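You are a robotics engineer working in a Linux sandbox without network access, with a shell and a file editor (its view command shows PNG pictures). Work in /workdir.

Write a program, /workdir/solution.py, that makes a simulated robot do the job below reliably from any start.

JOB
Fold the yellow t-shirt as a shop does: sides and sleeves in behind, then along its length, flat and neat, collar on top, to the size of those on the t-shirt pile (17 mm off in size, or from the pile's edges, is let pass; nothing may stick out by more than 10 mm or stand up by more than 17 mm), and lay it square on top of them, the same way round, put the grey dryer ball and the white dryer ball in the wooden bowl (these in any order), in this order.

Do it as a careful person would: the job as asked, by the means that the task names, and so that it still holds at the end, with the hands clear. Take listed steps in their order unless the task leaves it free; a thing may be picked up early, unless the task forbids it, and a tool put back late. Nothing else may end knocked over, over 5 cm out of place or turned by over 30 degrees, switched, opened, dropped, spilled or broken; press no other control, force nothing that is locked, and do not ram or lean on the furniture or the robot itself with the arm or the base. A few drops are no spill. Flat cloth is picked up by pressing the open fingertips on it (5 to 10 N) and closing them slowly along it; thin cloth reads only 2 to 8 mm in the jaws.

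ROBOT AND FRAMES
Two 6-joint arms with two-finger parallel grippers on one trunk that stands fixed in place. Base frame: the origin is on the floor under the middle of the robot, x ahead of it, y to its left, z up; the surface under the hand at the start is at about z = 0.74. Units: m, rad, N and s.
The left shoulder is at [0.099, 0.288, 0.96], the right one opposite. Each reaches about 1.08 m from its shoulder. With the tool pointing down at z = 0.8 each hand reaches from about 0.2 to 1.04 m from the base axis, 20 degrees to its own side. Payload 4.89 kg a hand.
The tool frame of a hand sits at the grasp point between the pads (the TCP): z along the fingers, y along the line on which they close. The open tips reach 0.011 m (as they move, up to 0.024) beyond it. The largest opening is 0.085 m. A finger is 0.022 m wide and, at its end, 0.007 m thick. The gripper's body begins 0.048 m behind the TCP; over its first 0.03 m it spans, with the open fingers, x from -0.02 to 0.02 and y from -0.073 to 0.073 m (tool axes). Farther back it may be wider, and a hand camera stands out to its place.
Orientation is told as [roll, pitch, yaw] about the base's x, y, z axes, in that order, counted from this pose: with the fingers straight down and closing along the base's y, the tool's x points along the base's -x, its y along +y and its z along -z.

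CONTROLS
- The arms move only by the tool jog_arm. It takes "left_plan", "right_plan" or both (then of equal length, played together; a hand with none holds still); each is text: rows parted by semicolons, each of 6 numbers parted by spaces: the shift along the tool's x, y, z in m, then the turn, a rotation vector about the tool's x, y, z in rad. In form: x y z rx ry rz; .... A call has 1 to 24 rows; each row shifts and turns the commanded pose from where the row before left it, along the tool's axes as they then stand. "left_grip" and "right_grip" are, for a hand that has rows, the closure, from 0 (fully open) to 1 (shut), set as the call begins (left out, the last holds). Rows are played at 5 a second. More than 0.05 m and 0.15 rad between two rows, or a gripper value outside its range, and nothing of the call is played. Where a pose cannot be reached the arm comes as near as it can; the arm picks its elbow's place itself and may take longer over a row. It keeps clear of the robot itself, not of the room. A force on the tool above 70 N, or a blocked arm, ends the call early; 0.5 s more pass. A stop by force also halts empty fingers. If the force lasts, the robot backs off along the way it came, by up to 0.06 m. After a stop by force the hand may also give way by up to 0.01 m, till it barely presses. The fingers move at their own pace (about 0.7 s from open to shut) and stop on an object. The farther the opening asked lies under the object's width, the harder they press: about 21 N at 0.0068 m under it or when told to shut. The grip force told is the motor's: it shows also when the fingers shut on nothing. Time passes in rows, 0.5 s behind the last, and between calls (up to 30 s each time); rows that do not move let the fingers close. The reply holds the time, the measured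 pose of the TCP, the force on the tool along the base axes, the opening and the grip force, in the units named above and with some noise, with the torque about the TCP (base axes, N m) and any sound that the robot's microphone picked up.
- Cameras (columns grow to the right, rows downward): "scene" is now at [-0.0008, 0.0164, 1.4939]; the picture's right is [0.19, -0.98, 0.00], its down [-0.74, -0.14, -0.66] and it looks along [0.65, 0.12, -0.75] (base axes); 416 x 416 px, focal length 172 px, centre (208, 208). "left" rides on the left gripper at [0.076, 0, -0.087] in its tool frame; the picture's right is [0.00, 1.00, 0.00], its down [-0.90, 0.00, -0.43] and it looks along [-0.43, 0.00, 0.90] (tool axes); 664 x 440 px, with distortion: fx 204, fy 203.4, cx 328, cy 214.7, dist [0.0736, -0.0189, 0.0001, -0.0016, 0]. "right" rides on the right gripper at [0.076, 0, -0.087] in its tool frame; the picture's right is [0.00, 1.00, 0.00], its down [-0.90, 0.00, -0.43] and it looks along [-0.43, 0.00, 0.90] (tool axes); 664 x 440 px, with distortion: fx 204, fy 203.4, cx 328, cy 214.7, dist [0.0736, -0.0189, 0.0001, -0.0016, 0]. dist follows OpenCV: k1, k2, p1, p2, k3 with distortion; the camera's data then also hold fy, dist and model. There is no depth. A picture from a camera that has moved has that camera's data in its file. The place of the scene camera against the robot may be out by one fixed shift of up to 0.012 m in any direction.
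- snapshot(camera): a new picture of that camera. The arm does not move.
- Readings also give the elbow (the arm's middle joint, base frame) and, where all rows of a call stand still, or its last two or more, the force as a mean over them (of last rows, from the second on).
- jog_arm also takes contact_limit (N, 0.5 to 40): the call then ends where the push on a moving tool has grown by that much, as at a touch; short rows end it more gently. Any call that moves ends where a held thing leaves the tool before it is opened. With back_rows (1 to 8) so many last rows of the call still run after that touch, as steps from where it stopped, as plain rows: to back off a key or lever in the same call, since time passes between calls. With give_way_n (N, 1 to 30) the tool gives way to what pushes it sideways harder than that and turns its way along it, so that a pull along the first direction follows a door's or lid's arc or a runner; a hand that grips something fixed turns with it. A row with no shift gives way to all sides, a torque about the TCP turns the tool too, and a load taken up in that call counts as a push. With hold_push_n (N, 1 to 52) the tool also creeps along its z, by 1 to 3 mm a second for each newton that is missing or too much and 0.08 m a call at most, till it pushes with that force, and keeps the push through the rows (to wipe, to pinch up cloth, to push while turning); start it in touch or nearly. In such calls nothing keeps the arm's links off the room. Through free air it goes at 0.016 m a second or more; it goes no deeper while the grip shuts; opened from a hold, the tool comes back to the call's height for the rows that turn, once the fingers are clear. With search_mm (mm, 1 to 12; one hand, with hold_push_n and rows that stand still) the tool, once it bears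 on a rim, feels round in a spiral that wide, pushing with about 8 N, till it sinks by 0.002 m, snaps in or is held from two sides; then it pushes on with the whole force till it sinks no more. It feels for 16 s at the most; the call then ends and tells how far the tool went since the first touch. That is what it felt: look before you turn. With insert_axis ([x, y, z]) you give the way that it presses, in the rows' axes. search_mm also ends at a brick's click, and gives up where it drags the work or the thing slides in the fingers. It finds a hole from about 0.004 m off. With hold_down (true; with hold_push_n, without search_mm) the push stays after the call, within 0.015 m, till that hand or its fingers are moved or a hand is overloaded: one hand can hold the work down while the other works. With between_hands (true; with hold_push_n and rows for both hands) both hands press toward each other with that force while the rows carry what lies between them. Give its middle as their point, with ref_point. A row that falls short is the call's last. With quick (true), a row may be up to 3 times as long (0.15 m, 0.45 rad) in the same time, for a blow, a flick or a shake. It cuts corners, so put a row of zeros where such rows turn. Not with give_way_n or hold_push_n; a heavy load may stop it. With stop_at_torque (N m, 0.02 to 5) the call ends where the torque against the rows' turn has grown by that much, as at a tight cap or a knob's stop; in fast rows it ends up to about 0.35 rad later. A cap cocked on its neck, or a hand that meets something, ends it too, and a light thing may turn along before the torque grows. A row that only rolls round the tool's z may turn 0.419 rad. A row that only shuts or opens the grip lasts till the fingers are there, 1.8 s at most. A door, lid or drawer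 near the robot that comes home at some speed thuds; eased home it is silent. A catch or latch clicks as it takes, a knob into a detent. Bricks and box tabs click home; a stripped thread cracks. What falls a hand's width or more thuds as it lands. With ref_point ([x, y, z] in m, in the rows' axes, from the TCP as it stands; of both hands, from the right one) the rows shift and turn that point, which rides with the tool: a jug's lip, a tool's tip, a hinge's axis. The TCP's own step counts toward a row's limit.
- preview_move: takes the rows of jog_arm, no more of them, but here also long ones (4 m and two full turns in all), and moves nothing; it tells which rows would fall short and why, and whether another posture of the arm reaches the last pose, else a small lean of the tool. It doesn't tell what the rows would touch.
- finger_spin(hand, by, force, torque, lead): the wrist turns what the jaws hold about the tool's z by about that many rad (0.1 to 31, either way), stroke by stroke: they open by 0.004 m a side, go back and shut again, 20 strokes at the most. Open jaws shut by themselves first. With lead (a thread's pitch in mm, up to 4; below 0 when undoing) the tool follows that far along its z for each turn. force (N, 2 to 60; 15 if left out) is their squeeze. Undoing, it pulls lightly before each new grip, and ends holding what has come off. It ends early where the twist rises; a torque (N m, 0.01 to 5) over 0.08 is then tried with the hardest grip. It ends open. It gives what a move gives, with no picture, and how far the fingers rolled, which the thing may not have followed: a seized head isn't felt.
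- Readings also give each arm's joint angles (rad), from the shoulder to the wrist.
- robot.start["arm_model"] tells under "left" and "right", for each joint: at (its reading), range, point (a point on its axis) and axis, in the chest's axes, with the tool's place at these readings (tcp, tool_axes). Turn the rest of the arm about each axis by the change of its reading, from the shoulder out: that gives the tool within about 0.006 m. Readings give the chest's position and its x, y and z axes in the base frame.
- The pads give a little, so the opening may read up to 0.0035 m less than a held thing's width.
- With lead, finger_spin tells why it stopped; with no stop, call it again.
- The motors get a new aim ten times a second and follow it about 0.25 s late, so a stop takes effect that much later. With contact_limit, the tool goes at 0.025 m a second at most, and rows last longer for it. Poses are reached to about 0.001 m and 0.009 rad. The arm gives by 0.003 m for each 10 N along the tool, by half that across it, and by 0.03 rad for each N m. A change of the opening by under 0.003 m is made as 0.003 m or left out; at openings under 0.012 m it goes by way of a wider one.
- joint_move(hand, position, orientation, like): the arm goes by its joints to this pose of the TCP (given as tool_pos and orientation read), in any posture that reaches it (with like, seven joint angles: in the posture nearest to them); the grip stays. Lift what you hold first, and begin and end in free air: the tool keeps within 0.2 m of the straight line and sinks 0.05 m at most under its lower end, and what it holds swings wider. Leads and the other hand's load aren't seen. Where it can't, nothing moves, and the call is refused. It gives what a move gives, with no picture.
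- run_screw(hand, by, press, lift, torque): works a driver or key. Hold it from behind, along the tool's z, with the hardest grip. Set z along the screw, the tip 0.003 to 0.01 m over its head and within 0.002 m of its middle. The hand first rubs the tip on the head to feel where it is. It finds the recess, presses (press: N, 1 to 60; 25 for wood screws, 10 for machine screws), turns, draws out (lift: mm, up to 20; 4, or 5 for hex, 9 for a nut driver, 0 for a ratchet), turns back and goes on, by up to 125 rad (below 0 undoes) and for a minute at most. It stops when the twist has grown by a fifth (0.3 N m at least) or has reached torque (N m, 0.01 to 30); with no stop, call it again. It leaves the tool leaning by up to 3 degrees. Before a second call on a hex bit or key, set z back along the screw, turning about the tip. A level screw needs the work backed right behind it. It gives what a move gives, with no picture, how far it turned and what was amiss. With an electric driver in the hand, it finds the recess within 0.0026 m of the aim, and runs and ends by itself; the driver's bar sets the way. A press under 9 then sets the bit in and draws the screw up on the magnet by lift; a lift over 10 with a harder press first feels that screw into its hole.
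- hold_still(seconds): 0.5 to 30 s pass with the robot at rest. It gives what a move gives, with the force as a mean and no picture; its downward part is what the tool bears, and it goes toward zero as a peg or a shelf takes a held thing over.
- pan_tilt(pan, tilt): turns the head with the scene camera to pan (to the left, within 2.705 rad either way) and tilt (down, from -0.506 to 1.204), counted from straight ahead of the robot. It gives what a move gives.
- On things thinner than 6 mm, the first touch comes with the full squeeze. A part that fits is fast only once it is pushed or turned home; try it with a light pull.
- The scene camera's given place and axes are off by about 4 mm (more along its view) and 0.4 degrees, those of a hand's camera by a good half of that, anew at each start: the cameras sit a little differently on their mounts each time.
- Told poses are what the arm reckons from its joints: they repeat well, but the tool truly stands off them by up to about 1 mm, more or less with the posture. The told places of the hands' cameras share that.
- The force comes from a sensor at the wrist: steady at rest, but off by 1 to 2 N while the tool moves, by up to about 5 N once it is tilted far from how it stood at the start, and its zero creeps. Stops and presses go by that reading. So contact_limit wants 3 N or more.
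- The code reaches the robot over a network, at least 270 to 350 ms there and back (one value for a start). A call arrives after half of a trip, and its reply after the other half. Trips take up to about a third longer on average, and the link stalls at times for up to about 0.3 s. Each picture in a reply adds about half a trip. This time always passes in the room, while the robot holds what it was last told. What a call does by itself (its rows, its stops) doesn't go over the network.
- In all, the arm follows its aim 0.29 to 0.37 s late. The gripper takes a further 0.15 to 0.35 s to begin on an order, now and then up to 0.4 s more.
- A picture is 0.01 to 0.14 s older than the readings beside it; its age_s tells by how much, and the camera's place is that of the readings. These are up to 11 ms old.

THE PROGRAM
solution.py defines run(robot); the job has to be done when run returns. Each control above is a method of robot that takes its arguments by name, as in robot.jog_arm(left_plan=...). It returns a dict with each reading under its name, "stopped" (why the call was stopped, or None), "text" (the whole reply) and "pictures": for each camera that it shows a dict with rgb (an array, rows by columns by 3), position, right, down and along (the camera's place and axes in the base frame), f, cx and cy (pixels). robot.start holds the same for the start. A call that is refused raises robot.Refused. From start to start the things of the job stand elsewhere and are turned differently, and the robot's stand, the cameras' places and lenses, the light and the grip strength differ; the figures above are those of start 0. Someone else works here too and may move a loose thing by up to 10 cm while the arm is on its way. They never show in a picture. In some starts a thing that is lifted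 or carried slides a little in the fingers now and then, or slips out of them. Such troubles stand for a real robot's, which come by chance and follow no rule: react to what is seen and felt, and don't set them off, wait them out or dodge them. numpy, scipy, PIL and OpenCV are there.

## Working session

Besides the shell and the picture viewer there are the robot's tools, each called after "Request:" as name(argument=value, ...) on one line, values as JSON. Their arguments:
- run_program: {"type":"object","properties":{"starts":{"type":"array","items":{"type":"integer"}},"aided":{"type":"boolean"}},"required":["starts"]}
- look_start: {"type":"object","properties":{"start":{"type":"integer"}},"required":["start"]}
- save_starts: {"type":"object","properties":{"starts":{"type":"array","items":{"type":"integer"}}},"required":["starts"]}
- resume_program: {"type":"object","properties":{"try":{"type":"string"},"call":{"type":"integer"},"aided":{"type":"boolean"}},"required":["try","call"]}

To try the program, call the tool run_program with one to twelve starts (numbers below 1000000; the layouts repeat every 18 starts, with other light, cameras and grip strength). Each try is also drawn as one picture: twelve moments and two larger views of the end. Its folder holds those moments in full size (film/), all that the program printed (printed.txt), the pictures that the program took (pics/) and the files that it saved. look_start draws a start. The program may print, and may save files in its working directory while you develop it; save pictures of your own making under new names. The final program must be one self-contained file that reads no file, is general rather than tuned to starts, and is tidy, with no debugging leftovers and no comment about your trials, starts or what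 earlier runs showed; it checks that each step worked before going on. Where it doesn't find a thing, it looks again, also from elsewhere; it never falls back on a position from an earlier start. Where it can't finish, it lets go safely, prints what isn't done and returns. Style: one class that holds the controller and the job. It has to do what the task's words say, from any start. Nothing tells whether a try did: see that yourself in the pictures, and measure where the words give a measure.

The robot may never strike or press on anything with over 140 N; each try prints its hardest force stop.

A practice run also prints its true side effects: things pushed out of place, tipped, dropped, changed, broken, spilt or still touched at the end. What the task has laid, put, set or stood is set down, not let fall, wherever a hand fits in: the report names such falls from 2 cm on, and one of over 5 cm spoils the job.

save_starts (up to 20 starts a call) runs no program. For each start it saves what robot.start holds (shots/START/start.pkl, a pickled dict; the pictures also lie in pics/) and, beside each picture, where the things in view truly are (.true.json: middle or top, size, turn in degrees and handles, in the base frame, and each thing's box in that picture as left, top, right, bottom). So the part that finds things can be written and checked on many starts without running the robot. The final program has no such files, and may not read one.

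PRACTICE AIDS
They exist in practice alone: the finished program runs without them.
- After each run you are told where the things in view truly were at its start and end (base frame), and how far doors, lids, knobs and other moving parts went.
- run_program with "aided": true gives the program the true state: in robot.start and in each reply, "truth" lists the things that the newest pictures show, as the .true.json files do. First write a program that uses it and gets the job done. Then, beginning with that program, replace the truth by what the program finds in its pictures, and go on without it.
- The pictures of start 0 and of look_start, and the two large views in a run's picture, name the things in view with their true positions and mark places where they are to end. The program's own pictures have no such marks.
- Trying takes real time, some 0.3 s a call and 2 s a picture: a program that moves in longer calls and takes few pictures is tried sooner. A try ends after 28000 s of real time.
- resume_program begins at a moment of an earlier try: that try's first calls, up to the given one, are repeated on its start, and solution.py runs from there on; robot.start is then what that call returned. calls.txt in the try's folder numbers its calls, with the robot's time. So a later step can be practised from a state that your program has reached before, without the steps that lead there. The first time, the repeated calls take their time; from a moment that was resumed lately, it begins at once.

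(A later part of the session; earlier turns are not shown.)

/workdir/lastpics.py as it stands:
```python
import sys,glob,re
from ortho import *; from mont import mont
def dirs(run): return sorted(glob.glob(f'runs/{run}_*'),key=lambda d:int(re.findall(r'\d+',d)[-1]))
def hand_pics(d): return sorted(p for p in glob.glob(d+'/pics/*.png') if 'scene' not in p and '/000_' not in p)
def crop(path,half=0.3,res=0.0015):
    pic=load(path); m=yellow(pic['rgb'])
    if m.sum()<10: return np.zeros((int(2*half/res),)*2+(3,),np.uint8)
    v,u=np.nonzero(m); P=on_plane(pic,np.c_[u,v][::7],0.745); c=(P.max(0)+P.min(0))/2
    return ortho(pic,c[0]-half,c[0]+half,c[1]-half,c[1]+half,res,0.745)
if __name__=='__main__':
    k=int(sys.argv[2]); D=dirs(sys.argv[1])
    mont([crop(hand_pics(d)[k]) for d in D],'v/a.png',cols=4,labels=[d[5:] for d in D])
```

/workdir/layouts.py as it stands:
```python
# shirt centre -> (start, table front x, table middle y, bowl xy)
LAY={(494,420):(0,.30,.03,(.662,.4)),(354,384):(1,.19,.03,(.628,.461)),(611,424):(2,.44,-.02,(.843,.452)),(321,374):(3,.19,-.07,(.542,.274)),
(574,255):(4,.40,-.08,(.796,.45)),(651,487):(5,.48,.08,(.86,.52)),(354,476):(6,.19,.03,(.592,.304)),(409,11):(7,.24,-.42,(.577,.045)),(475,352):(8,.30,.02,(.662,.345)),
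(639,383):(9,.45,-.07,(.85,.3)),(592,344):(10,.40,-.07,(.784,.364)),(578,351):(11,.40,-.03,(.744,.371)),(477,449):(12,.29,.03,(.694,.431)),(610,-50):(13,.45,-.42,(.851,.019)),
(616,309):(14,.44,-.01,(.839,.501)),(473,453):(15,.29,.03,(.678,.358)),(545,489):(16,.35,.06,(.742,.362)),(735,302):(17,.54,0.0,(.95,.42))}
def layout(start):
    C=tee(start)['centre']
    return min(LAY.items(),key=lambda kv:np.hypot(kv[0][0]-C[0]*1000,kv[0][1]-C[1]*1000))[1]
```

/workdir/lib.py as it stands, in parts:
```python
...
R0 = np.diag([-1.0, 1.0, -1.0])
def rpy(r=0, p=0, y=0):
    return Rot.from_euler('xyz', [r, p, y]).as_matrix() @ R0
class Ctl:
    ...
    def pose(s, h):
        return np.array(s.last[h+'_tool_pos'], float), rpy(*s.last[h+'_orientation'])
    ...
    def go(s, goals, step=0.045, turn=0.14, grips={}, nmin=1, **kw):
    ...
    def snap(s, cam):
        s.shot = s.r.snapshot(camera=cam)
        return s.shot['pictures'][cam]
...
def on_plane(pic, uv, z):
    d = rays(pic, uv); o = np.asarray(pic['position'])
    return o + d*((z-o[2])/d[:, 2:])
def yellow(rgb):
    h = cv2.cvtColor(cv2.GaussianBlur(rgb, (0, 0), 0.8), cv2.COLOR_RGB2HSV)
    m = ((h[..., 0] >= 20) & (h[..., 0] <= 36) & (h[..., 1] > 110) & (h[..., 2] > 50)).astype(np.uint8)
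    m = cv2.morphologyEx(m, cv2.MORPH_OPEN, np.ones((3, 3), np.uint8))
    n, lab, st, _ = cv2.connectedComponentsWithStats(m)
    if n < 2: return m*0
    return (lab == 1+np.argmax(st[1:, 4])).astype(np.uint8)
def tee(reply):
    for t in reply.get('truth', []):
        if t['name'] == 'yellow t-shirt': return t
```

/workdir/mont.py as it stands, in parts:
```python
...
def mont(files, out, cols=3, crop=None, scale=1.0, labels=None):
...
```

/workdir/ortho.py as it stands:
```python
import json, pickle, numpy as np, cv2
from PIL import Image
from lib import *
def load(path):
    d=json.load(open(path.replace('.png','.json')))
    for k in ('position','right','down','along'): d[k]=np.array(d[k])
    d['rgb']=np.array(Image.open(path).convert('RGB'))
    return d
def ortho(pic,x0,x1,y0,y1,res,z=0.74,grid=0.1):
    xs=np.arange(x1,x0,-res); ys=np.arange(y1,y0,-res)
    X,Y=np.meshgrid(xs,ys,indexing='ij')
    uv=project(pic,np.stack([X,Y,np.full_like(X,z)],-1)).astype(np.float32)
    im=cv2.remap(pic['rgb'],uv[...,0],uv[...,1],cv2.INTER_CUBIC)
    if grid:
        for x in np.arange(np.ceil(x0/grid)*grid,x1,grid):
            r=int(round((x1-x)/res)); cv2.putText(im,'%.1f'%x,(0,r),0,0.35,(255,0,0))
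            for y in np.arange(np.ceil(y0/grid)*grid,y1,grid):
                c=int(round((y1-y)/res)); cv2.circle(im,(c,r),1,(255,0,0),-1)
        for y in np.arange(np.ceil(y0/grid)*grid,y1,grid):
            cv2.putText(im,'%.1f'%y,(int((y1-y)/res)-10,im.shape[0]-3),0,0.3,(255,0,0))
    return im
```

View /workdir/v/a.png

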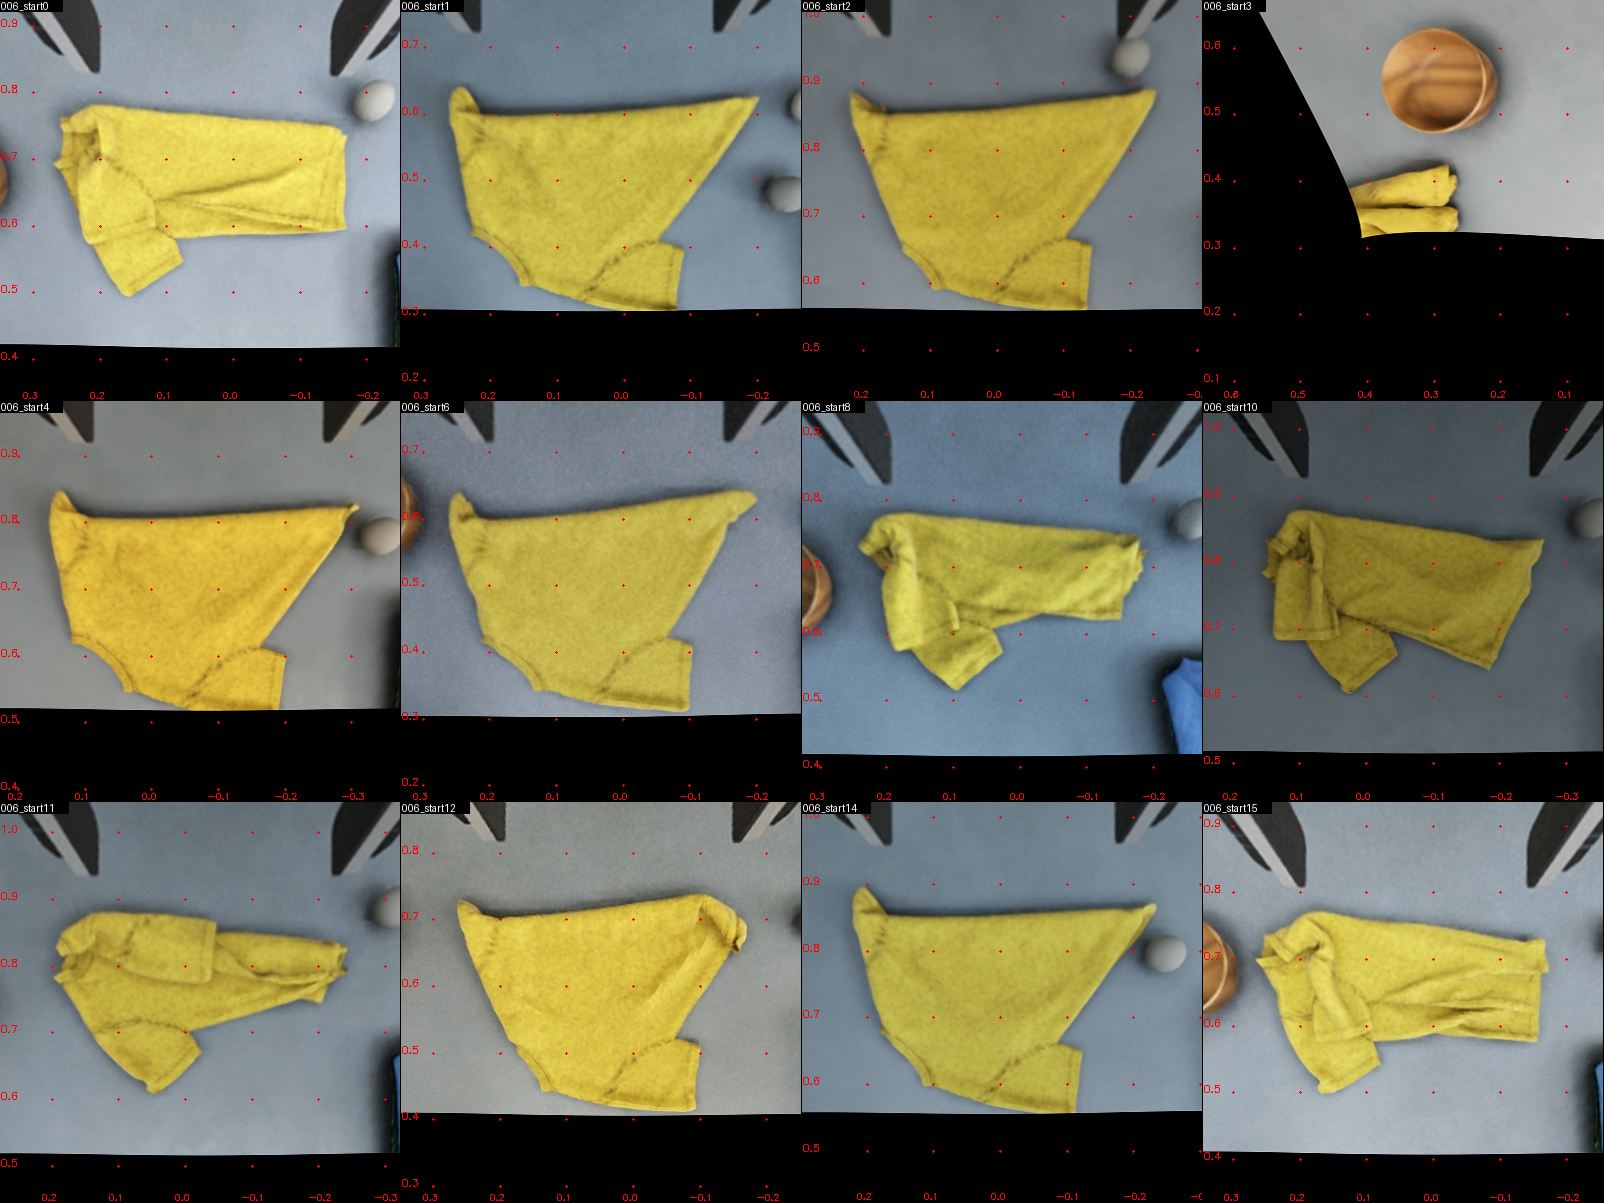

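```bash
cd /workdir; python3 - <<'EOF'
from lastpics import *
ims=[]
for s in (6,12,14,1):
    p=hand_pics(f'runs/006_start{s}')[-1]; pic=load(p); m=yellow(pic['rgb'])
    cont=max(cv2.findContours(m,cv2.RETR_EXTERNAL,cv2.CHAIN_APPROX_NONE)[0],key=len)[:,0]
    P=on_plane(pic,cont,0.743)[:,:2]
    A=cv2.approxPolyDP((P*1000).astype(np.float32)[:,None],3.5,True)[:,0]
    print(s,[tuple(int(v) for v in a) for a in A]); print('   ',np.linalg.norm(A-np.roll(A,-1,0),axis=1).round())
    if s in (6,14): ims.append(crop(p,0.27,0.0007))
mont(ims,'v/a.png',cols=2)
EOF
cat runs/006_start1/calls.txt | tr '\n' ';'
```

```text
6 [(315, -96), (408, -102), (420, -69), (427, -67), (540, -133), (589, -152), (622, -192), (636, -193), (641, -153), (609, 39), (598, 190), (602, 215), (634, 242), (636, 250), (620, 259), (591, 260), (507, 233), (485, 221), (426, 206), (416, 210), (372, 150), (344, 133), (343, 106), (322, 31), (312, -79)]
    [ 93.  35.   7. 131.  52.  52.  14.  40. 195. 152.  25.  42.   9.  18.
  29.  88.  26.  61.  10.  74.  33.  27.  78. 112.  17.]
12 [(416, -91), (507, -100), (512, -97), (520, -68), (527, -64), (654, -149), (654, -158), (683, -168), (702, -160), (739, -106), (712, 84), (704, 192), (707, 219), (725, 246), (728, 261), (714, 264), (634, 239), (525, 189), (468, 147), (444, 137), (419, 32), (413, -49)]
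    [ 91.   6.  30.   8. 152.   9.  30.  21.  66. 193. 108.  27.  33.  15.
  14.  84. 119.  71.  26. 107.  83.  42.]
14 [(556, -110), (648, -120), (661, -87), (666, -84), (777, -163), (820, -206), (854, -227), (866, -227), (851, 11), (851, 148), (855, 169), (890, 201), (892, 209), (887, 215), (847, 219), (729, 190), (690, 175), (679, 178), (623, 124), (600, 115), (569, 14), (556, -61)]
    [ 92.  36.   6. 136.  61.  40.  11. 240. 137.  21.  47.   9.   7.  41.
 121.  42.  12.  78.  25. 106.  77.  49.]
1 [(305, -78), (327, -77), (394, -88), (407, -55), (415, -53), (605, -191), (620, -197), (625, -194), (607, -44), (595, 165), (600, 212), (637, 239), (637, 252), (620, 260), (592, 261), (564, 251), (418, 225), (389, 181), (344, 153), (341, 128), (304, 2)]
    [ 22.  68.  35.   8. 235.  17.   5. 151. 210.  47.  46.  12.  18.  29.
  29. 148.  53.  53.  25. 132.  81.]
1 1.4 s jog_arm;2 1.7 s snapshot;3 4.5 s jog_arm;4 5.8 s jog_arm;5 11.9 s jog_arm;6 15.0 s jog_arm;7 17.9 s jog_arm;8 21.8 s jog_arm;9 22.3 s snapshot;10 25.9 s jog_arm;11 27.1 s jog_arm;12 33.2 s jog_arm;13 36.0 s jog_arm;14 36.4 s snapshot;15 40.0 s jog_arm;16 41.9 s jog_arm;17 45.2 s jog_arm;18 45.6 s snapshot;
```

View /workdir/v/a.png

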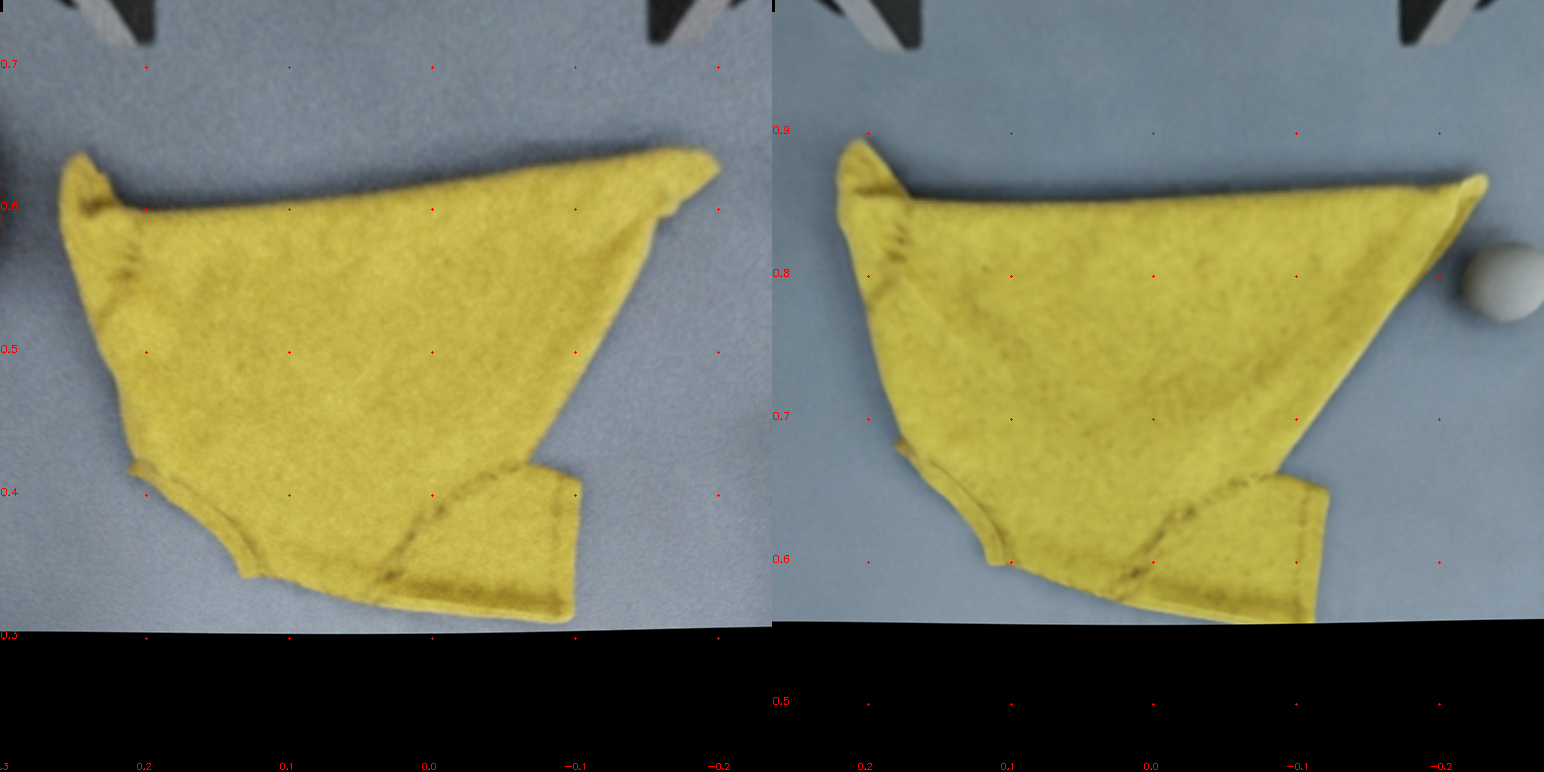

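```bash
cd /workdir; cat > body.py <<'EOF'
def run(robot):
    c = Ctl(robot); t0 = time.time()
    out = open('log.txt', 'w')
    def P(*a): print(*a, file=out, flush=True)
    def log(tag):
        L = c.last
        P('%s [%.0f] t %s %s' % (tag, time.time()-t0, L['time_s'], (L['stopped'] or '')[:160]), *[f"| {L[h+'_tool_pos']} {L[h+'_orientation']} F{L[h+'_wrist_force']} w{L[h+'_grip_width']} f{L[h+'_finger_force']}" for h in ('left','right')])
    def prev(goals):
        a = {}
        for h, (q, Q) in goals.items():
            p, R = c.pose(h)
            a[h+'_plan'] = ' '.join('%.5f' % v for v in np.r_[R.T @ (np.array(q)-p), Rot.from_matrix(R.T @ Q).as_rotvec()])
        r = robot.preview_move(**a)
        P([(h, np.round(q, 3).tolist()) for h, (q, Q) in goals.items()], r['text'][:400].replace('\n', ' / '))
        return r
    c.go({'left': ([0.5, 0.3, 0.95], rpy()), 'right': ([0.5, -0.15, 0.95], rpy())}); log('a')
    r = prev({'left': ([0.5, 0.2, 0.8], rpy())}); P(r.keys())
    for x in (0.25, 0.29, 0.33, 0.36):
        prev({'left': ([x, 0.42, 0.765], rpy())})
    for x in (0.2, 0.24):
        prev({'left': ([x, 0.1, 0.765], rpy())})
        prev({'left': ([x, 0.1, 0.765], rpy(0, 0, 1.57))})
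    for x in (0.9, 0.93, 0.96):
        prev({'left': ([x, 0.1, 0.765], rpy())})
    for d in (0.2, 0.16, 0.13, 0.10):
        prev({'left': ([0.5, d/2, 0.765], rpy(0, 0, -1.57)), 'right': ([0.5, -d/2, 0.765], rpy(0, 0, 1.57))})
    for d in (0.13, 0.10):
        prev({'left': ([0.5, d/2, 0.765], rpy(-0.3, 0, 0) @ R0 @ rpy(0, 0, -1.57)), 'right': ([0.5, -d/2, 0.765], rpy(0.3, 0, 0) @ R0 @ rpy(0, 0, 1.57))})
    for d in (0.2, 0.16):
        prev({'left': ([0.5, d/2, 0.765], rpy()), 'right': ([0.5, -d/2, 0.765], rpy())})
    prev({'left': ([0.75, -0.1, 0.765], rpy()), 'right': ([0.45, -0.15, 0.765], rpy())})
    prev({'left': ([0.75, -0.1, 0.765], rpy()), 'right': ([0.45, 0.05, 0.765], rpy())})
    # finger length against opening, and grip timing
    c.go({'left': ([0.5, 0.1, 0.79], rpy()), 'right': ([0.5, -0.4, 1.0], rpy())}); log('b')
    for g in (0, 0.3, 0.5, 0.7, 1.0):
        c.go({'left': ([0.5, 0.1, 0.773], rpy())}, grips={'left': g}, nmin=4); log('g%.1f' % g)
        c.go({'left': ([0.5, 0.1, 0.74], rpy())}, contact_limit=4); log('touch')
        c.last = robot.hold_still(seconds=0.5); log('still')
    for pitch in (-0.3, -0.6):
        c.go({'left': ([0.5, 0.1, 0.785], rpy(0, pitch, 0))}, grips={'left': 0.5}, nmin=4); log('p%.1f' % pitch)
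        c.go({'left': ([0.5, 0.1, 0.74], None)}, contact_limit=4); log('touch')
        c.last = robot.hold_still(seconds=0.5); log('still')
    c.go({'left': ([0.5, 0.1, 0.8], rpy())}, grips={'left': 0.5})
    c.go({'left': ([0.5, 0.1, 0.760], rpy())}); log('press')
    c.go({'left': (None, None)}, grips={'left': 1}); log('shut 1 row')
    c.go({'left': ([0.5, 0.1, 0.8], rpy())}, grips={'left': 0.5}); log('up')
    c.go({'left': ([0.5, 0.1, 0.760], rpy())}); log('press')
    r = c.last = robot.jog_arm(left_plan='0 0 0 0 0 0; 0 0 0 0 0 0; 0 0 0 0 0 0', left_grip=1.0); log('shut 3 rows')
    c.last = robot.jog_arm(left_plan='0 0 -0.03 0 0 0'); log('up 0.03 (commanded 0.760)')
    c.go({'left': ([0.5, 0.1, 0.8], rpy())}, grips={'left': 0.5}); log('up')
    c.go({'left': ([0.5, 0.1, 0.766], rpy())}); log('near')
    c.last = robot.jog_arm(left_plan='0 0 0 0 0 0; 0 0 0 0 0 0; 0 0 0 0 0 0', left_grip=1.0, hold_push_n=7); log('shut hold push')
    c.go({'left': ([0.5, 0.1, 1.15], rpy())}, step=0.14, quick=True); log('quick')
    c.last = robot.hold_still(seconds=0.5); log('still')
    c.snap('left')
    c.go({'left': (None, None)}, grips={'left': 0.5}); c.snap('left')
EOF
cat lib.py layouts.py body.py > solution.py
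```

```text
(no output)
```

Request:
run_program(starts=[0])

```text
start 0: the program ran to its end; ended at 72 s after 60 calls; force stops 0; side effects: none; picture: runs/007_start0/film.png
truly, at the start (base frame, m): yellow t-shirt middle [0.494, 0.42, 0.766], its own corners (two of the hem, then the upper outer ends) [[0.513, 0.415, 0.741], [0.472, 0.468, 0.741], [0.446, 0.502, 0.745], [0.568, 0.355, 0.741]], the middle of its top edge [0.48, 0.534, 0.741], 24% lying open; grey dryer ball middle [0.778, -0.198, 0.765], turned -91.0 degrees; bowl top [0.662, 0.4, 0.746], turned -110.0 degrees; white dryer ball middle [0.672, -0.347, 0.765], turned -103.0 degrees; folded blue t-shirt middle [0.473, -0.317, 0.771], turned -90.0 degrees; wooden bowl middle [0.662, 0.4, 0.763], turned -110.0 degrees; folded green t-shirt middle [0.472, -0.326, 0.75], turned -93.0 degrees
truly, at the end (base frame, m): yellow t-shirt middle [0.494, 0.42, 0.766], its own corners (two of the hem, then the upper outer ends) [[0.513, 0.415, 0.741], [0.472, 0.468, 0.741], [0.446, 0.502, 0.745], [0.568, 0.355, 0.741]], the middle of its top edge [0.48, 0.534, 0.741], 24% lying open; grey dryer ball middle [0.778, -0.198, 0.765], turned -91.0 degrees; bowl top [0.662, 0.4, 0.746], turned -110.0 degrees; white dryer ball middle [0.672, -0.347, 0.765], turned -103.0 degrees; folded blue t-shirt middle [0.473, -0.317, 0.771], turned -90.0 degrees; folded green t-shirt middle [0.472, -0.326, 0.75], turned -93.0 degrees
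```

```bash
cd /workdir; cut -d'|' -f1,2 runs/007*/log.txt | sed 's/stopped in row.*tool got//'
```

```text
a [2] t 1.8  | [0.4997, 0.2994, 0.9493] [0.003, 0.0, 0.0] F[-0.1, 0.0, 0.4] w0.0851 f0.0 
[('left', [0.5, 0.2, 0.8])] every row is in reach
dict_keys(['stopped', 'text', 'every row is in reach', 'pictures'])
[('left', [0.25, 0.42, 0.765])] left hand would fall short: row 1 (row 1: the arm would meet the robot's body; short by 0.088 m and 0.0 rad; another posture of the arm reaches the last pose)
[('left', [0.29, 0.42, 0.765])] left hand would fall short: row 1 (row 1: the arm would meet the robot's body; short by 0.05 m and 0.0 rad; another posture of the arm reaches the last pose)
[('left', [0.33, 0.42, 0.765])] left hand would fall short: row 1 (row 1: the arm would meet the robot's body; short by 0.006 m and 0.0 rad; no clear posture reaches the last pose from here; it does with the tool turned by [-0.262, 0.0, 0.0] rad about the base axes)
[('left', [0.36, 0.42, 0.765])] every row is in reach
[('left', [0.2, 0.1, 0.765])] every row is in reach
[('left', [0.2, 0.1, 0.765])] left hand would fall short: row 1 (row 1: the arm would meet the robot's body; short by 0.029 m and 0.105 rad; no clear posture reaches the last pose from here)
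[('left', [0.24, 0.1, 0.765])] every row is in reach
[('left', [0.24, 0.1, 0.765])] every row is in reach
[('left', [0.9, 0.1, 0.765])] every row is in reach
[('left', [0.93, 0.1, 0.765])] every row is in reach
[('left', [0.96, 0.1, 0.765])] left hand would fall short: row 1 (row 1: joint 3 at its end (1 is at the shoulder); short by 0.032 m and 0.0 rad; no clear posture reaches the last pose from here; it does with the tool turned by [0.0, -0.524, 0.0] rad about the base axes)
[('left', [0.5, 0.1, 0.765]), ('right', [0.5, -0.1, 0.765])] every row is in reach
[('left', [0.5, 0.08, 0.765]), ('right', [0.5, -0.08, 0.765])] every row is in reach
[('left', [0.5, 0.065, 0.765]), ('right', [0.5, -0.065, 0.765])] every row is in reach
[('left', [0.5, 0.05, 0.765]), ('right', [0.5, -0.05, 0.765])] every row is in reach
[('left', [0.5, 0.065, 0.765]), ('right', [0.5, -0.065, 0.765])] every row is in reach
[('left', [0.5, 0.05, 0.765]), ('right', [0.5, -0.05, 0.765])] every row is in reach
[('left', [0.5, 0.1, 0.765]), ('right', [0.5, -0.1, 0.765])] every row is in reach
[('left', [0.5, 0.08, 0.765]), ('right', [0.5, -0.08, 0.765])] every row is in reach
[('left', [0.75, -0.1, 0.765]), ('right', [0.45, -0.15, 0.765])] every row is in reach
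[('left', [0.75, -0.1, 0.765]), ('right', [0.45, 0.05, 0.765])] every row is in reach
b [16] t 12.1  | [0.5003, 0.0995, 0.7912] [0.005, 0.0, 0.0] F[-0.2, -0.4, 0.4] w0.0851 f0.0 
g0.0 [19] t 13.9  | [0.5003, 0.1006, 0.7735] [-0.01, -0.002, 0.0] F[-0.4, -0.5, 0.3] w0.0851 f0.1 
touch [21] t 16.1  | [0.5, 0.1003, 0.7506] [0.0, 0.0, 0.0] F[0.5, -1.1, 1.5] w0.0851 f0.1 
still [23] t 17.4  | [0.5, 0.1003, 0.7507] [-0.002, 0.0, 0.0] F[0.0, -0.9, 1.1] w0.0851 f0.0 
g0.3 [25] t 19.2  | [0.4998, 0.0999, 0.773] [-0.002, 0.0, 0.0] F[0.1, -0.2, -0.2] w0.0591 f0.1 
touch [28] t 21.1  | [0.5, 0.0996, 0.7589] [0.0, 0.0, 0.0] F[0.5, -0.5, 1.4] w0.0591 f0.1 
still [30] t 22.5  | [0.4999, 0.0996, 0.759] [0.0, 0.0, 0.0] F[0.3, -0.5, 1.2] w0.0591 f0.0 
g0.5 [32] t 24.3  | [0.4998, 0.0998, 0.7727] [-0.002, 0.0, 0.0] F[0.0, -0.5, 0.3] w0.0423 f0.1 
touch [34] t 26.1  | [0.4997, 0.1002, 0.7619] [0.0, 0.0, 0.0] F[0.2, -0.3, 1.2] w0.0423 f0.1 
still [36] t 27.4  | [0.4996, 0.1002, 0.762] [0.0, 0.0, 0.0] F[0.5, -0.7, 0.5] w0.0423 f0.1 
g0.7 [38] t 29.2  | [0.5004, 0.1001, 0.7728] [0.0, 0.0, 0.0] F[0.1, -0.1, 0.0] w0.0252 f0.1 
touch [40] t 30.9  | [0.5003, 0.1001, 0.7637] [0.0, 0.0, 0.0] F[0.4, -0.4, 1.0] w0.0255 f0.1 
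still [42] t 32.3  | [0.5003, 0.1001, 0.7637] [0.0, 0.0, 0.0] F[-0.2, -0.4, 1.1] w0.0255 f0.6 
g1.0 [44] t 34.1  | [0.5002, 0.1001, 0.7731] [0.0, 0.0, 0.0] F[0.0, -0.4, 0.0] w0.0 f17.4 
touch [46] t 35.7  | [0.5, 0.1002, 0.7639] [0.0, 0.0, 0.0] F[0.3, -0.6, 1.3] w0.0 f17.1 
still [48] t 37.1  | [0.4999, 0.1002, 0.7639] [0.0, 0.0, 0.0] F[0.0, -0.1, 0.8] w0.0 f17.1 
p-0.3 [50] t 38.9  | [0.4998, 0.0993, 0.7846] [0.0, -0.298, 0.002] F[0.1, 0.3, 0.0] w0.0423 f0.1 
touch [53] t 41.1  | [0.4999, 0.1, 0.7641] [0.0, -0.298, 0.002] F[0.4, 0.0, 0.9] w0.0423 f0.2 
still [55] t 42.5  | [0.4999, 0.0999, 0.7641] [0.0, -0.298, 0.002] F[0.4, 0.2, 1.4] w0.0423 f0.0 
p-0.6 [57] t 44.3  | [0.5004, 0.0995, 0.7849] [0.002, -0.6, 0.0] F[0.8, 0.4, 0.4] w0.0423 f0.1 
touch [60] t 46.5  | [0.5004, 0.0997, 0.7644] [0.0, -0.602, 0.0] F[0.3, -0.1, 1.5] w0.0423 f0.2 
still [62] t 47.8  | [0.5004, 0.0996, 0.7644] [0.0, -0.602, 0.0] F[0.6, -0.3, 1.5] w0.0423 f0.0 
press [66] t 51.0  | [0.4997, 0.1007, 0.7619] [0.0, 0.0, 0.005] F[-1.6, 1.1, 7.7] w0.0428 f0.2 
shut 1 row [70] t 53.6  | [0.4996, 0.1013, 0.7638] [0.003, 0.0, 0.007] F[-2.7, 2.6, 13.5] w0.0 f16.1 
up [73] t 55.4  | [0.5001, 0.0991, 0.796] [-0.003, 0.0, -0.002] F[0.1, -0.6, -0.2] w0.0423 f0.0 
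press [74] t 56.6  | [0.4997, 0.1, 0.762] [0.0, 0.0, -0.002] F[-1.6, -0.3, 7.2] w0.0428 f0.1 
shut 3 rows [77] t 59.4  | [0.4998, 0.0995, 0.7638] [-0.003, 0.0, -0.002] F[-1.3, -2.0, 11.5] w0.0 f16.3 
up 0.03 (commanded 0.760) [79] t 60.5 stopped in row 1 (left hand): the held thing left the tool; the commanded pose is now the measured one | [0.5003, 0.1007, 0.7896] [-0.002, 0.002, -0.002] F[0.3, -0.1, -0.3] w0.0 f16.7 
up [81] t 62.4  | [0.5003, 0.0998, 0.7999] [-0.002, 0.002, -0.002] F[0.0, -0.5, 0.1] w0.042 f0.0 
near [83] t 63.5  | [0.4998, 0.1006, 0.7656] [0.002, -0.002, -0.002] F[0.2, 0.1, 0.7] w0.042 f0.2 
shut hold push [86] t 65.8  | [0.4998, 0.1007, 0.7638] [0.002, -0.003, -0.002] F[-1.1, 0.1, 5.9] w0.0 f16.2 
quick [88] t 67.3  | [0.5009, 0.1001, 1.1476] [-0.002, -0.003, 0.007] F[-0.1, -0.8, 0.8] w0.0 f17.2 
still [90] t 68.7  | [0.5008, 0.1, 1.1477] [0.0, 0.002, 0.008] F[0.0, -0.4, 0.2] w0.0 f17.0 
```

```bash
cd /workdir; cat > body.py <<'EOF'
import os, re
Z = 0.74
def wrap(y, c=0.0): return (y-c+np.pi/2) % np.pi - np.pi/2 + c
def unit(v): return v/np.linalg.norm(v)
def lean(R, d, a):
    d = unit(np.array([d[0], d[1], 0.0]))
    return Rot.from_rotvec(np.cross([0, 0, 1], d)*a).as_matrix() @ R
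def at(p, h): return np.array([p[0], p[1], Z+0.024+h])
HS = ('left', 'right')
class X:
    def __init__(s, robot):
        s.r = robot; s.last = robot.start; s.t0 = time.time(); s.out = open('log.txt', 'w')
        s.cmd = {h: s.meas(h) for h in HS}
    def meas(s, h): return np.array(s.last[h+'_tool_pos'], float), rpy(*s.last[h+'_orientation'])
    def P(s, *a): print(*a, file=s.out, flush=True)
    def log(s, tag):
        L = s.last
        s.P('%s [%.0f] t %s %s' % (tag, time.time()-s.t0, L['time_s'], (L['stopped'] or '')[:70]), *[f"| {L[h+'_tool_pos']} F{L[h+'_wrist_force']} w{L[h+'_grip_width']}" for h in HS])
    def move(s, legs, grips={}, tag='', **kw):
        hands = sorted({h for g, _ in legs for h in g})
        cur = {h: s.cmd[h] for h in hands}; rows = []; quick = False
        for g, step in legs:
            if step >= 1:
                rows += [dict(cur)]*int(step); continue
            seg = {}; n = 1
            for h in hands:
                p, R = cur[h]; q, Q = g.get(h, (None, None))
                q = p if q is None else np.array(q, float); Q = R if Q is None else Q
                rv = Rot.from_matrix(R.T @ Q).as_rotvec(); seg[h] = p, R, q, rv
                n = max(n, int(np.ceil(np.linalg.norm(q-p)/step)), int(np.ceil(np.linalg.norm(rv)/(0.4 if step > 0.05 else 0.14))))
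            quick |= step > 0.05
            for k in range(1, n+1):
                cur = {h: (p+(q-p)*k/n, R @ Rot.from_rotvec(rv*k/n).as_matrix()) for h, (p, R, q, rv) in seg.items()}
                rows.append(cur)
        for a in range(0, len(rows), 24):
            args = dict(kw)
            if quick: args['quick'] = True
            for h in hands:
                p, R = s.cmd[h]; txt = []
                for row in rows[a:a+24]:
                    q, Q = row[h]
                    txt.append(' '.join('%.5f' % v for v in np.r_[R.T @ (q-p), Rot.from_matrix(R.T @ Q).as_rotvec()])); p, R = q, Q
                args[h+'_plan'] = '; '.join(txt); s.cmd[h] = (p, R)
                if h in grips and a == 0: args[h+'_grip'] = grips[h]
            s.last = s.r.jog_arm(**args); s.log(tag)
            for h in hands:
                m = s.meas(h)
                if s.last['stopped'] or np.linalg.norm(m[0]-s.cmd[h][0]) > 0.015: s.cmd[h] = m
                elif 'hold_push_n' in kw: s.cmd[h] = (np.r_[s.cmd[h][0][:2], m[0][2]-0.0003*s.last[h+'_wrist_force'][2]], s.cmd[h][1])
            if s.last['stopped']: return False
        return True
    def look(s, h):
        shot = s.r.snapshot(camera=h); pic = shot['pictures'][h]; m = yellow(pic['rgb']); s.T = tee(shot)
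        s.P('   ', h, s.T and (s.T['own_corners'], s.T['neck'], s.T['lies_open'], s.T['top_z']))
        cont = max(cv2.findContours(m, cv2.RETR_EXTERNAL, cv2.CHAIN_APPROX_NONE)[0], key=len)[:, 0]
        s.C = on_plane(pic, cont, Z+0.004)[:, :2]
        s.K = np.array(s.T['own_corners']+[s.T['neck']])[:, :2]
        return s.C
    def pinch(s, G, closure=0.53, thick=0.003, push=False, mids={}):
        """G: hand -> (xy, direction of closing)"""
        O = {h: rpy(0, 0, wrap(np.arctan2(d[1], d[0])-np.pi/2, mids.get(h, 0))) for h, (g, d) in G.items()}
        s.move([({h: (at(G[h][0], 0.06), O[h]) for h in G}, 0.1), ({h: (at(G[h][0], 0.015+thick), None) for h in G}, 0.045),
                ({h: (at(G[h][0], thick-(0.001 if push else 0.0055)), None) for h in G}, 0.012), ({}, 1)], {h: closure for h in G}, 'touch')
        still = [({h: (None, None) for h in G}, 3)]
        if push: s.move(still, {}, 'press', hold_push_n=7)
        s.move(still, {h: 1 for h in G}, 'shut', hold_push_n=7)
    def release(s, hands, d, view, closure=0.65):
        d = np.r_[unit(d[:2]), 0]
        s.move([({h: (None, None) for h in hands}, 3), ({h: (s.cmd[h][0]+0.03*d+[0, 0, 0.04], None) for h in hands}, 0.025),
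                ({h: (s.cmd[h][0]+0.03*d+[0, 0, 0.14], None) for h in hands}, 0.1), (view, 0.1), ({}, 1)], {h: closure for h in hands}, 'free')
    def view(s, c, h=0.40):
        return {'right': ([c[0]-0.01, c[1], Z+h], rpy(0, 0.15, 0)), 'left': ([c[0], c[1]+0.36, Z+0.3], rpy())}
    def lay(s, end, sign, L, D, drag=0.08, tilt=0.5):
        d = np.array([sign, 0.0]); off = {'left': np.array([0, D/2]), 'right': np.array([0, -D/2])}
        O = {'left': rpy(0, 0, -np.pi/2), 'right': rpy(0, 0, np.pi/2)}
        x0 = end - d*(L+drag); x0[0] = np.clip(x0[0], 0.26, 0.78)
        mid = (s.cmd['left'][0]+s.cmd['right'][0])/2
        s.move([({h: (s.cmd[h][0]+[0, 0, 0.05], None) for h in HS}, 0.03), ({h: (s.cmd[h][0]+[0, 0, L*0.8], None) for h in HS}, 0.06),
                ({h: (at(x0+off[h], L+0.02), O[h]) for h in HS}, 0.06), ({}, 2)], {}, 'hang')
        s.move([({h: (at(end-d*0.06+off[h], 0.05), lean(O[h], d, tilt)) for h in HS}, 0.045), ({h: (at(end+off[h], 0.008), None) for h in HS}, 0.03)], {}, 'laid')
        s.release(HS, d, s.view(end-d*L/2))
    def fold(s, G, F, d, top, tilt, view, low=0.008):
        R = {h: s.cmd[h][1] for h in G}
        legs = []
        for f in (0.25, 0.5, 0.75, 1.0):
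            legs.append(({h: (at(G[h]+(F[h]-G[h])*f, low*f + top*np.linalg.norm(F[h]-G[h])*np.sin(np.pi*f)), lean(R[h], d, tilt*f)) for h in G}, 0.03))
        s.move(legs, {}, 'fold'); s.release(HS, d, view)
def run(robot):
    c = X(robot); k = int(re.findall(r'\d+', os.getcwd())[-1]) // 18
    n, xf, yc, bowl = layout(robot.start)
    var = {12: 0, 4: 1, 1: 2, 10: 3}[n]
    c.P('variant', var, k)
    C = np.array(tee(robot.start)['centre'])
    c.move([({'left': ([C[0]+0.03, C[1], 1.0], rpy())}, 0.1), ({}, 1)])
    P = c.look('left'); mid = P.mean(0)
    tip = P[np.argmax(P @ [0.8, -0.6])]; u = unit(tip-mid)
    c.pinch({'left': (tip-0.02*u, [-u[1], u[0]])}, thick=0.005)
    x = max(xf+0.15, 0.38)
    c.move([({'left': (c.cmd['left'][0]+[0, 0, 0.42], None), 'right': ([x+0.05, yc-0.45, 1.05], rpy())}, 0.07), ({'left': ([x, yc-0.12, 1.2], rpy(0, 0, -0.8))}, 0.07), ({}, 1)], {}, 'hang')
    c.move([({'left': ([x, yc+0.35, 0.79], rpy()), 'right': ([x+0.02, yc-0.08, 1.0], rpy())}, 0.048)], {}, 'laid')
    P = c.look('right'); a = c.cmd['left'][0][:2]
    tip = P[np.argmax(np.linalg.norm(P-a, axis=1))]
    u = unit(tip-P[np.linalg.norm(P-tip, axis=1) < 0.04].mean(0)); g = tip-0.02*u
    c.pinch({'right': (g, [-u[1], u[0]])})
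    D = np.linalg.norm(g-a)+0.01
    x0 = max(xf+0.02, 0.28)
    c.move([({'left': ([x0, yc+D/2, 1.1], rpy()), 'right': ([x0, yc-D/2, 1.1], None)}, 0.06)], {}, 'up')
    c.move([({'left': ([x0+0.34, yc+D/2, 0.775], rpy()), 'right': ([x0+0.34, yc-D/2, 0.775], None)}, 0.048)], {}, 'down')
    c.release(HS, np.array([1.0, 0]), c.view([x0+0.18, yc]))
    # shoulders
    P = c.look('right'); N = c.K[4]; t = (0.5, 0.6, 0.72)[k % 3]; pts = []
    for S in c.K[2:4]:
        w = N+(S-N)*t; cand = P[np.abs((P-w) @ unit(S-N)) < 0.01]; e = cand[np.argmin(np.linalg.norm(cand-w, axis=1))]
        near = P[np.linalg.norm(P-e, axis=1) < 0.03]; tan = np.linalg.svd(near-near.mean(0))[2][0]; nrm = np.array([-tan[1], tan[0]])
        if nrm @ (P.mean(0)-e) < 0: nrm = -nrm
        pts.append((e+0.02*nrm, nrm))
    pts.sort(key=lambda p: -p[0][1])
    c.pinch({'left': pts[0], 'right': pts[1]}, mids={'left': -1.0, 'right': 1.57})
    D = np.linalg.norm(pts[0][0]-pts[1][0])-0.01; c.P('D', D)
    ym = yc+0.04
    if var % 2 == 0: c.lay(np.array([max(xf+0.07, 0.30), ym]), -1, 0.37, D)
    else: c.lay(np.array([xf+0.40, yc]), 1, 0.37, D)
    # hem
    P = c.look('right'); H = sorted(c.K[:2], key=lambda p: -p[1]); v = unit(H[0]-H[1]); u = np.array([-v[1], v[0]]); u *= np.sign(u @ (c.K[4]-H[0]))
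    G = {'left': (H[0]+0.02*u-0.016*v, u), 'right': (H[1]+0.02*u+0.016*v, u)}
    c.pinch(G, mids={'left': -1.57, 'right': 1.57})
    D = np.linalg.norm(G['left'][0]-G['right'][0]); c.P('D', D)
    c.lay(np.array([max(xf+0.44, 0.72), ym]), 1, 0.40, D)
    # sides
    P = c.look('right'); H = sorted(c.K[:2], key=lambda p: -p[1]); N = c.K[4]; M = (H[0]+H[1])/2
    u = unit(M-N); v = np.array([-u[1], u[0]]); c.P('flat', np.linalg.norm(H[0]-H[1]), np.linalg.norm(M-N), np.linalg.norm(c.K[2]-c.K[3]))
    for side in (1, -1):
        hem = H[0] if side > 0 else H[1]; w = side*v
        S = max(c.K[2:4], key=lambda p: p @ w)
        inset = (0.02, 0.012, 0.026)[k % 3]
        gs = S+0.028*u-(inset+0.016)*w; gh = hem-0.018*u-inset*w
        G = {'left': gh, 'right': gs} if side < 0 else {'left': gs, 'right': gh}
        c.pinch({h: (G[h], w) for h in HS})
        F = {h: G[h]-w*(2*((G[h]-N) @ w-0.0945)-0.015) for h in HS}
        c.fold(G, F, -w, (0.35, 0.25)[var//2], 0.5, c.view((M+N)/2, 0.34)); P = c.look('right')
    # length
    N = c.K[4]; q = np.c_[(P-N) @ u, (P-N) @ v]; top = q[:, 0].min(); G = {}
    for h, side in zip(HS, (1, -1)):
        edge = (q[(q[:, 0] > 0.03) & (q[:, 0] < 0.08), 1]*side).max()-0.018
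        t0 = q[(np.abs(q[:, 1]*side-edge) < 0.008), 0].min()
        G[h] = N+u*(t0+0.018)+v*side*edge
    c.pinch({h: (G[h], u) for h in HS}, thick=0.008, push=True, mids={'left': -1.57, 'right': 1.57})
    F = {h: G[h]+u*(2*(top+0.229-(G[h]-N) @ u)-0.015) for h in HS}
    c.fold(G, F, u, (0.45, 0.35)[var % 2], 0.5, c.view(N+u*0.31, 0.26), low=0.014); P = c.look('right')
    c.move([({'right': (at(N+u*0.12, 0.08), rpy(0, -0.7, 0))}, 0.1), ({}, 1)]); c.look('right')
EOF
cat lib.py layouts.py body.py > solution.py; python3 -c "import solution"
```

```text
(no output)
```

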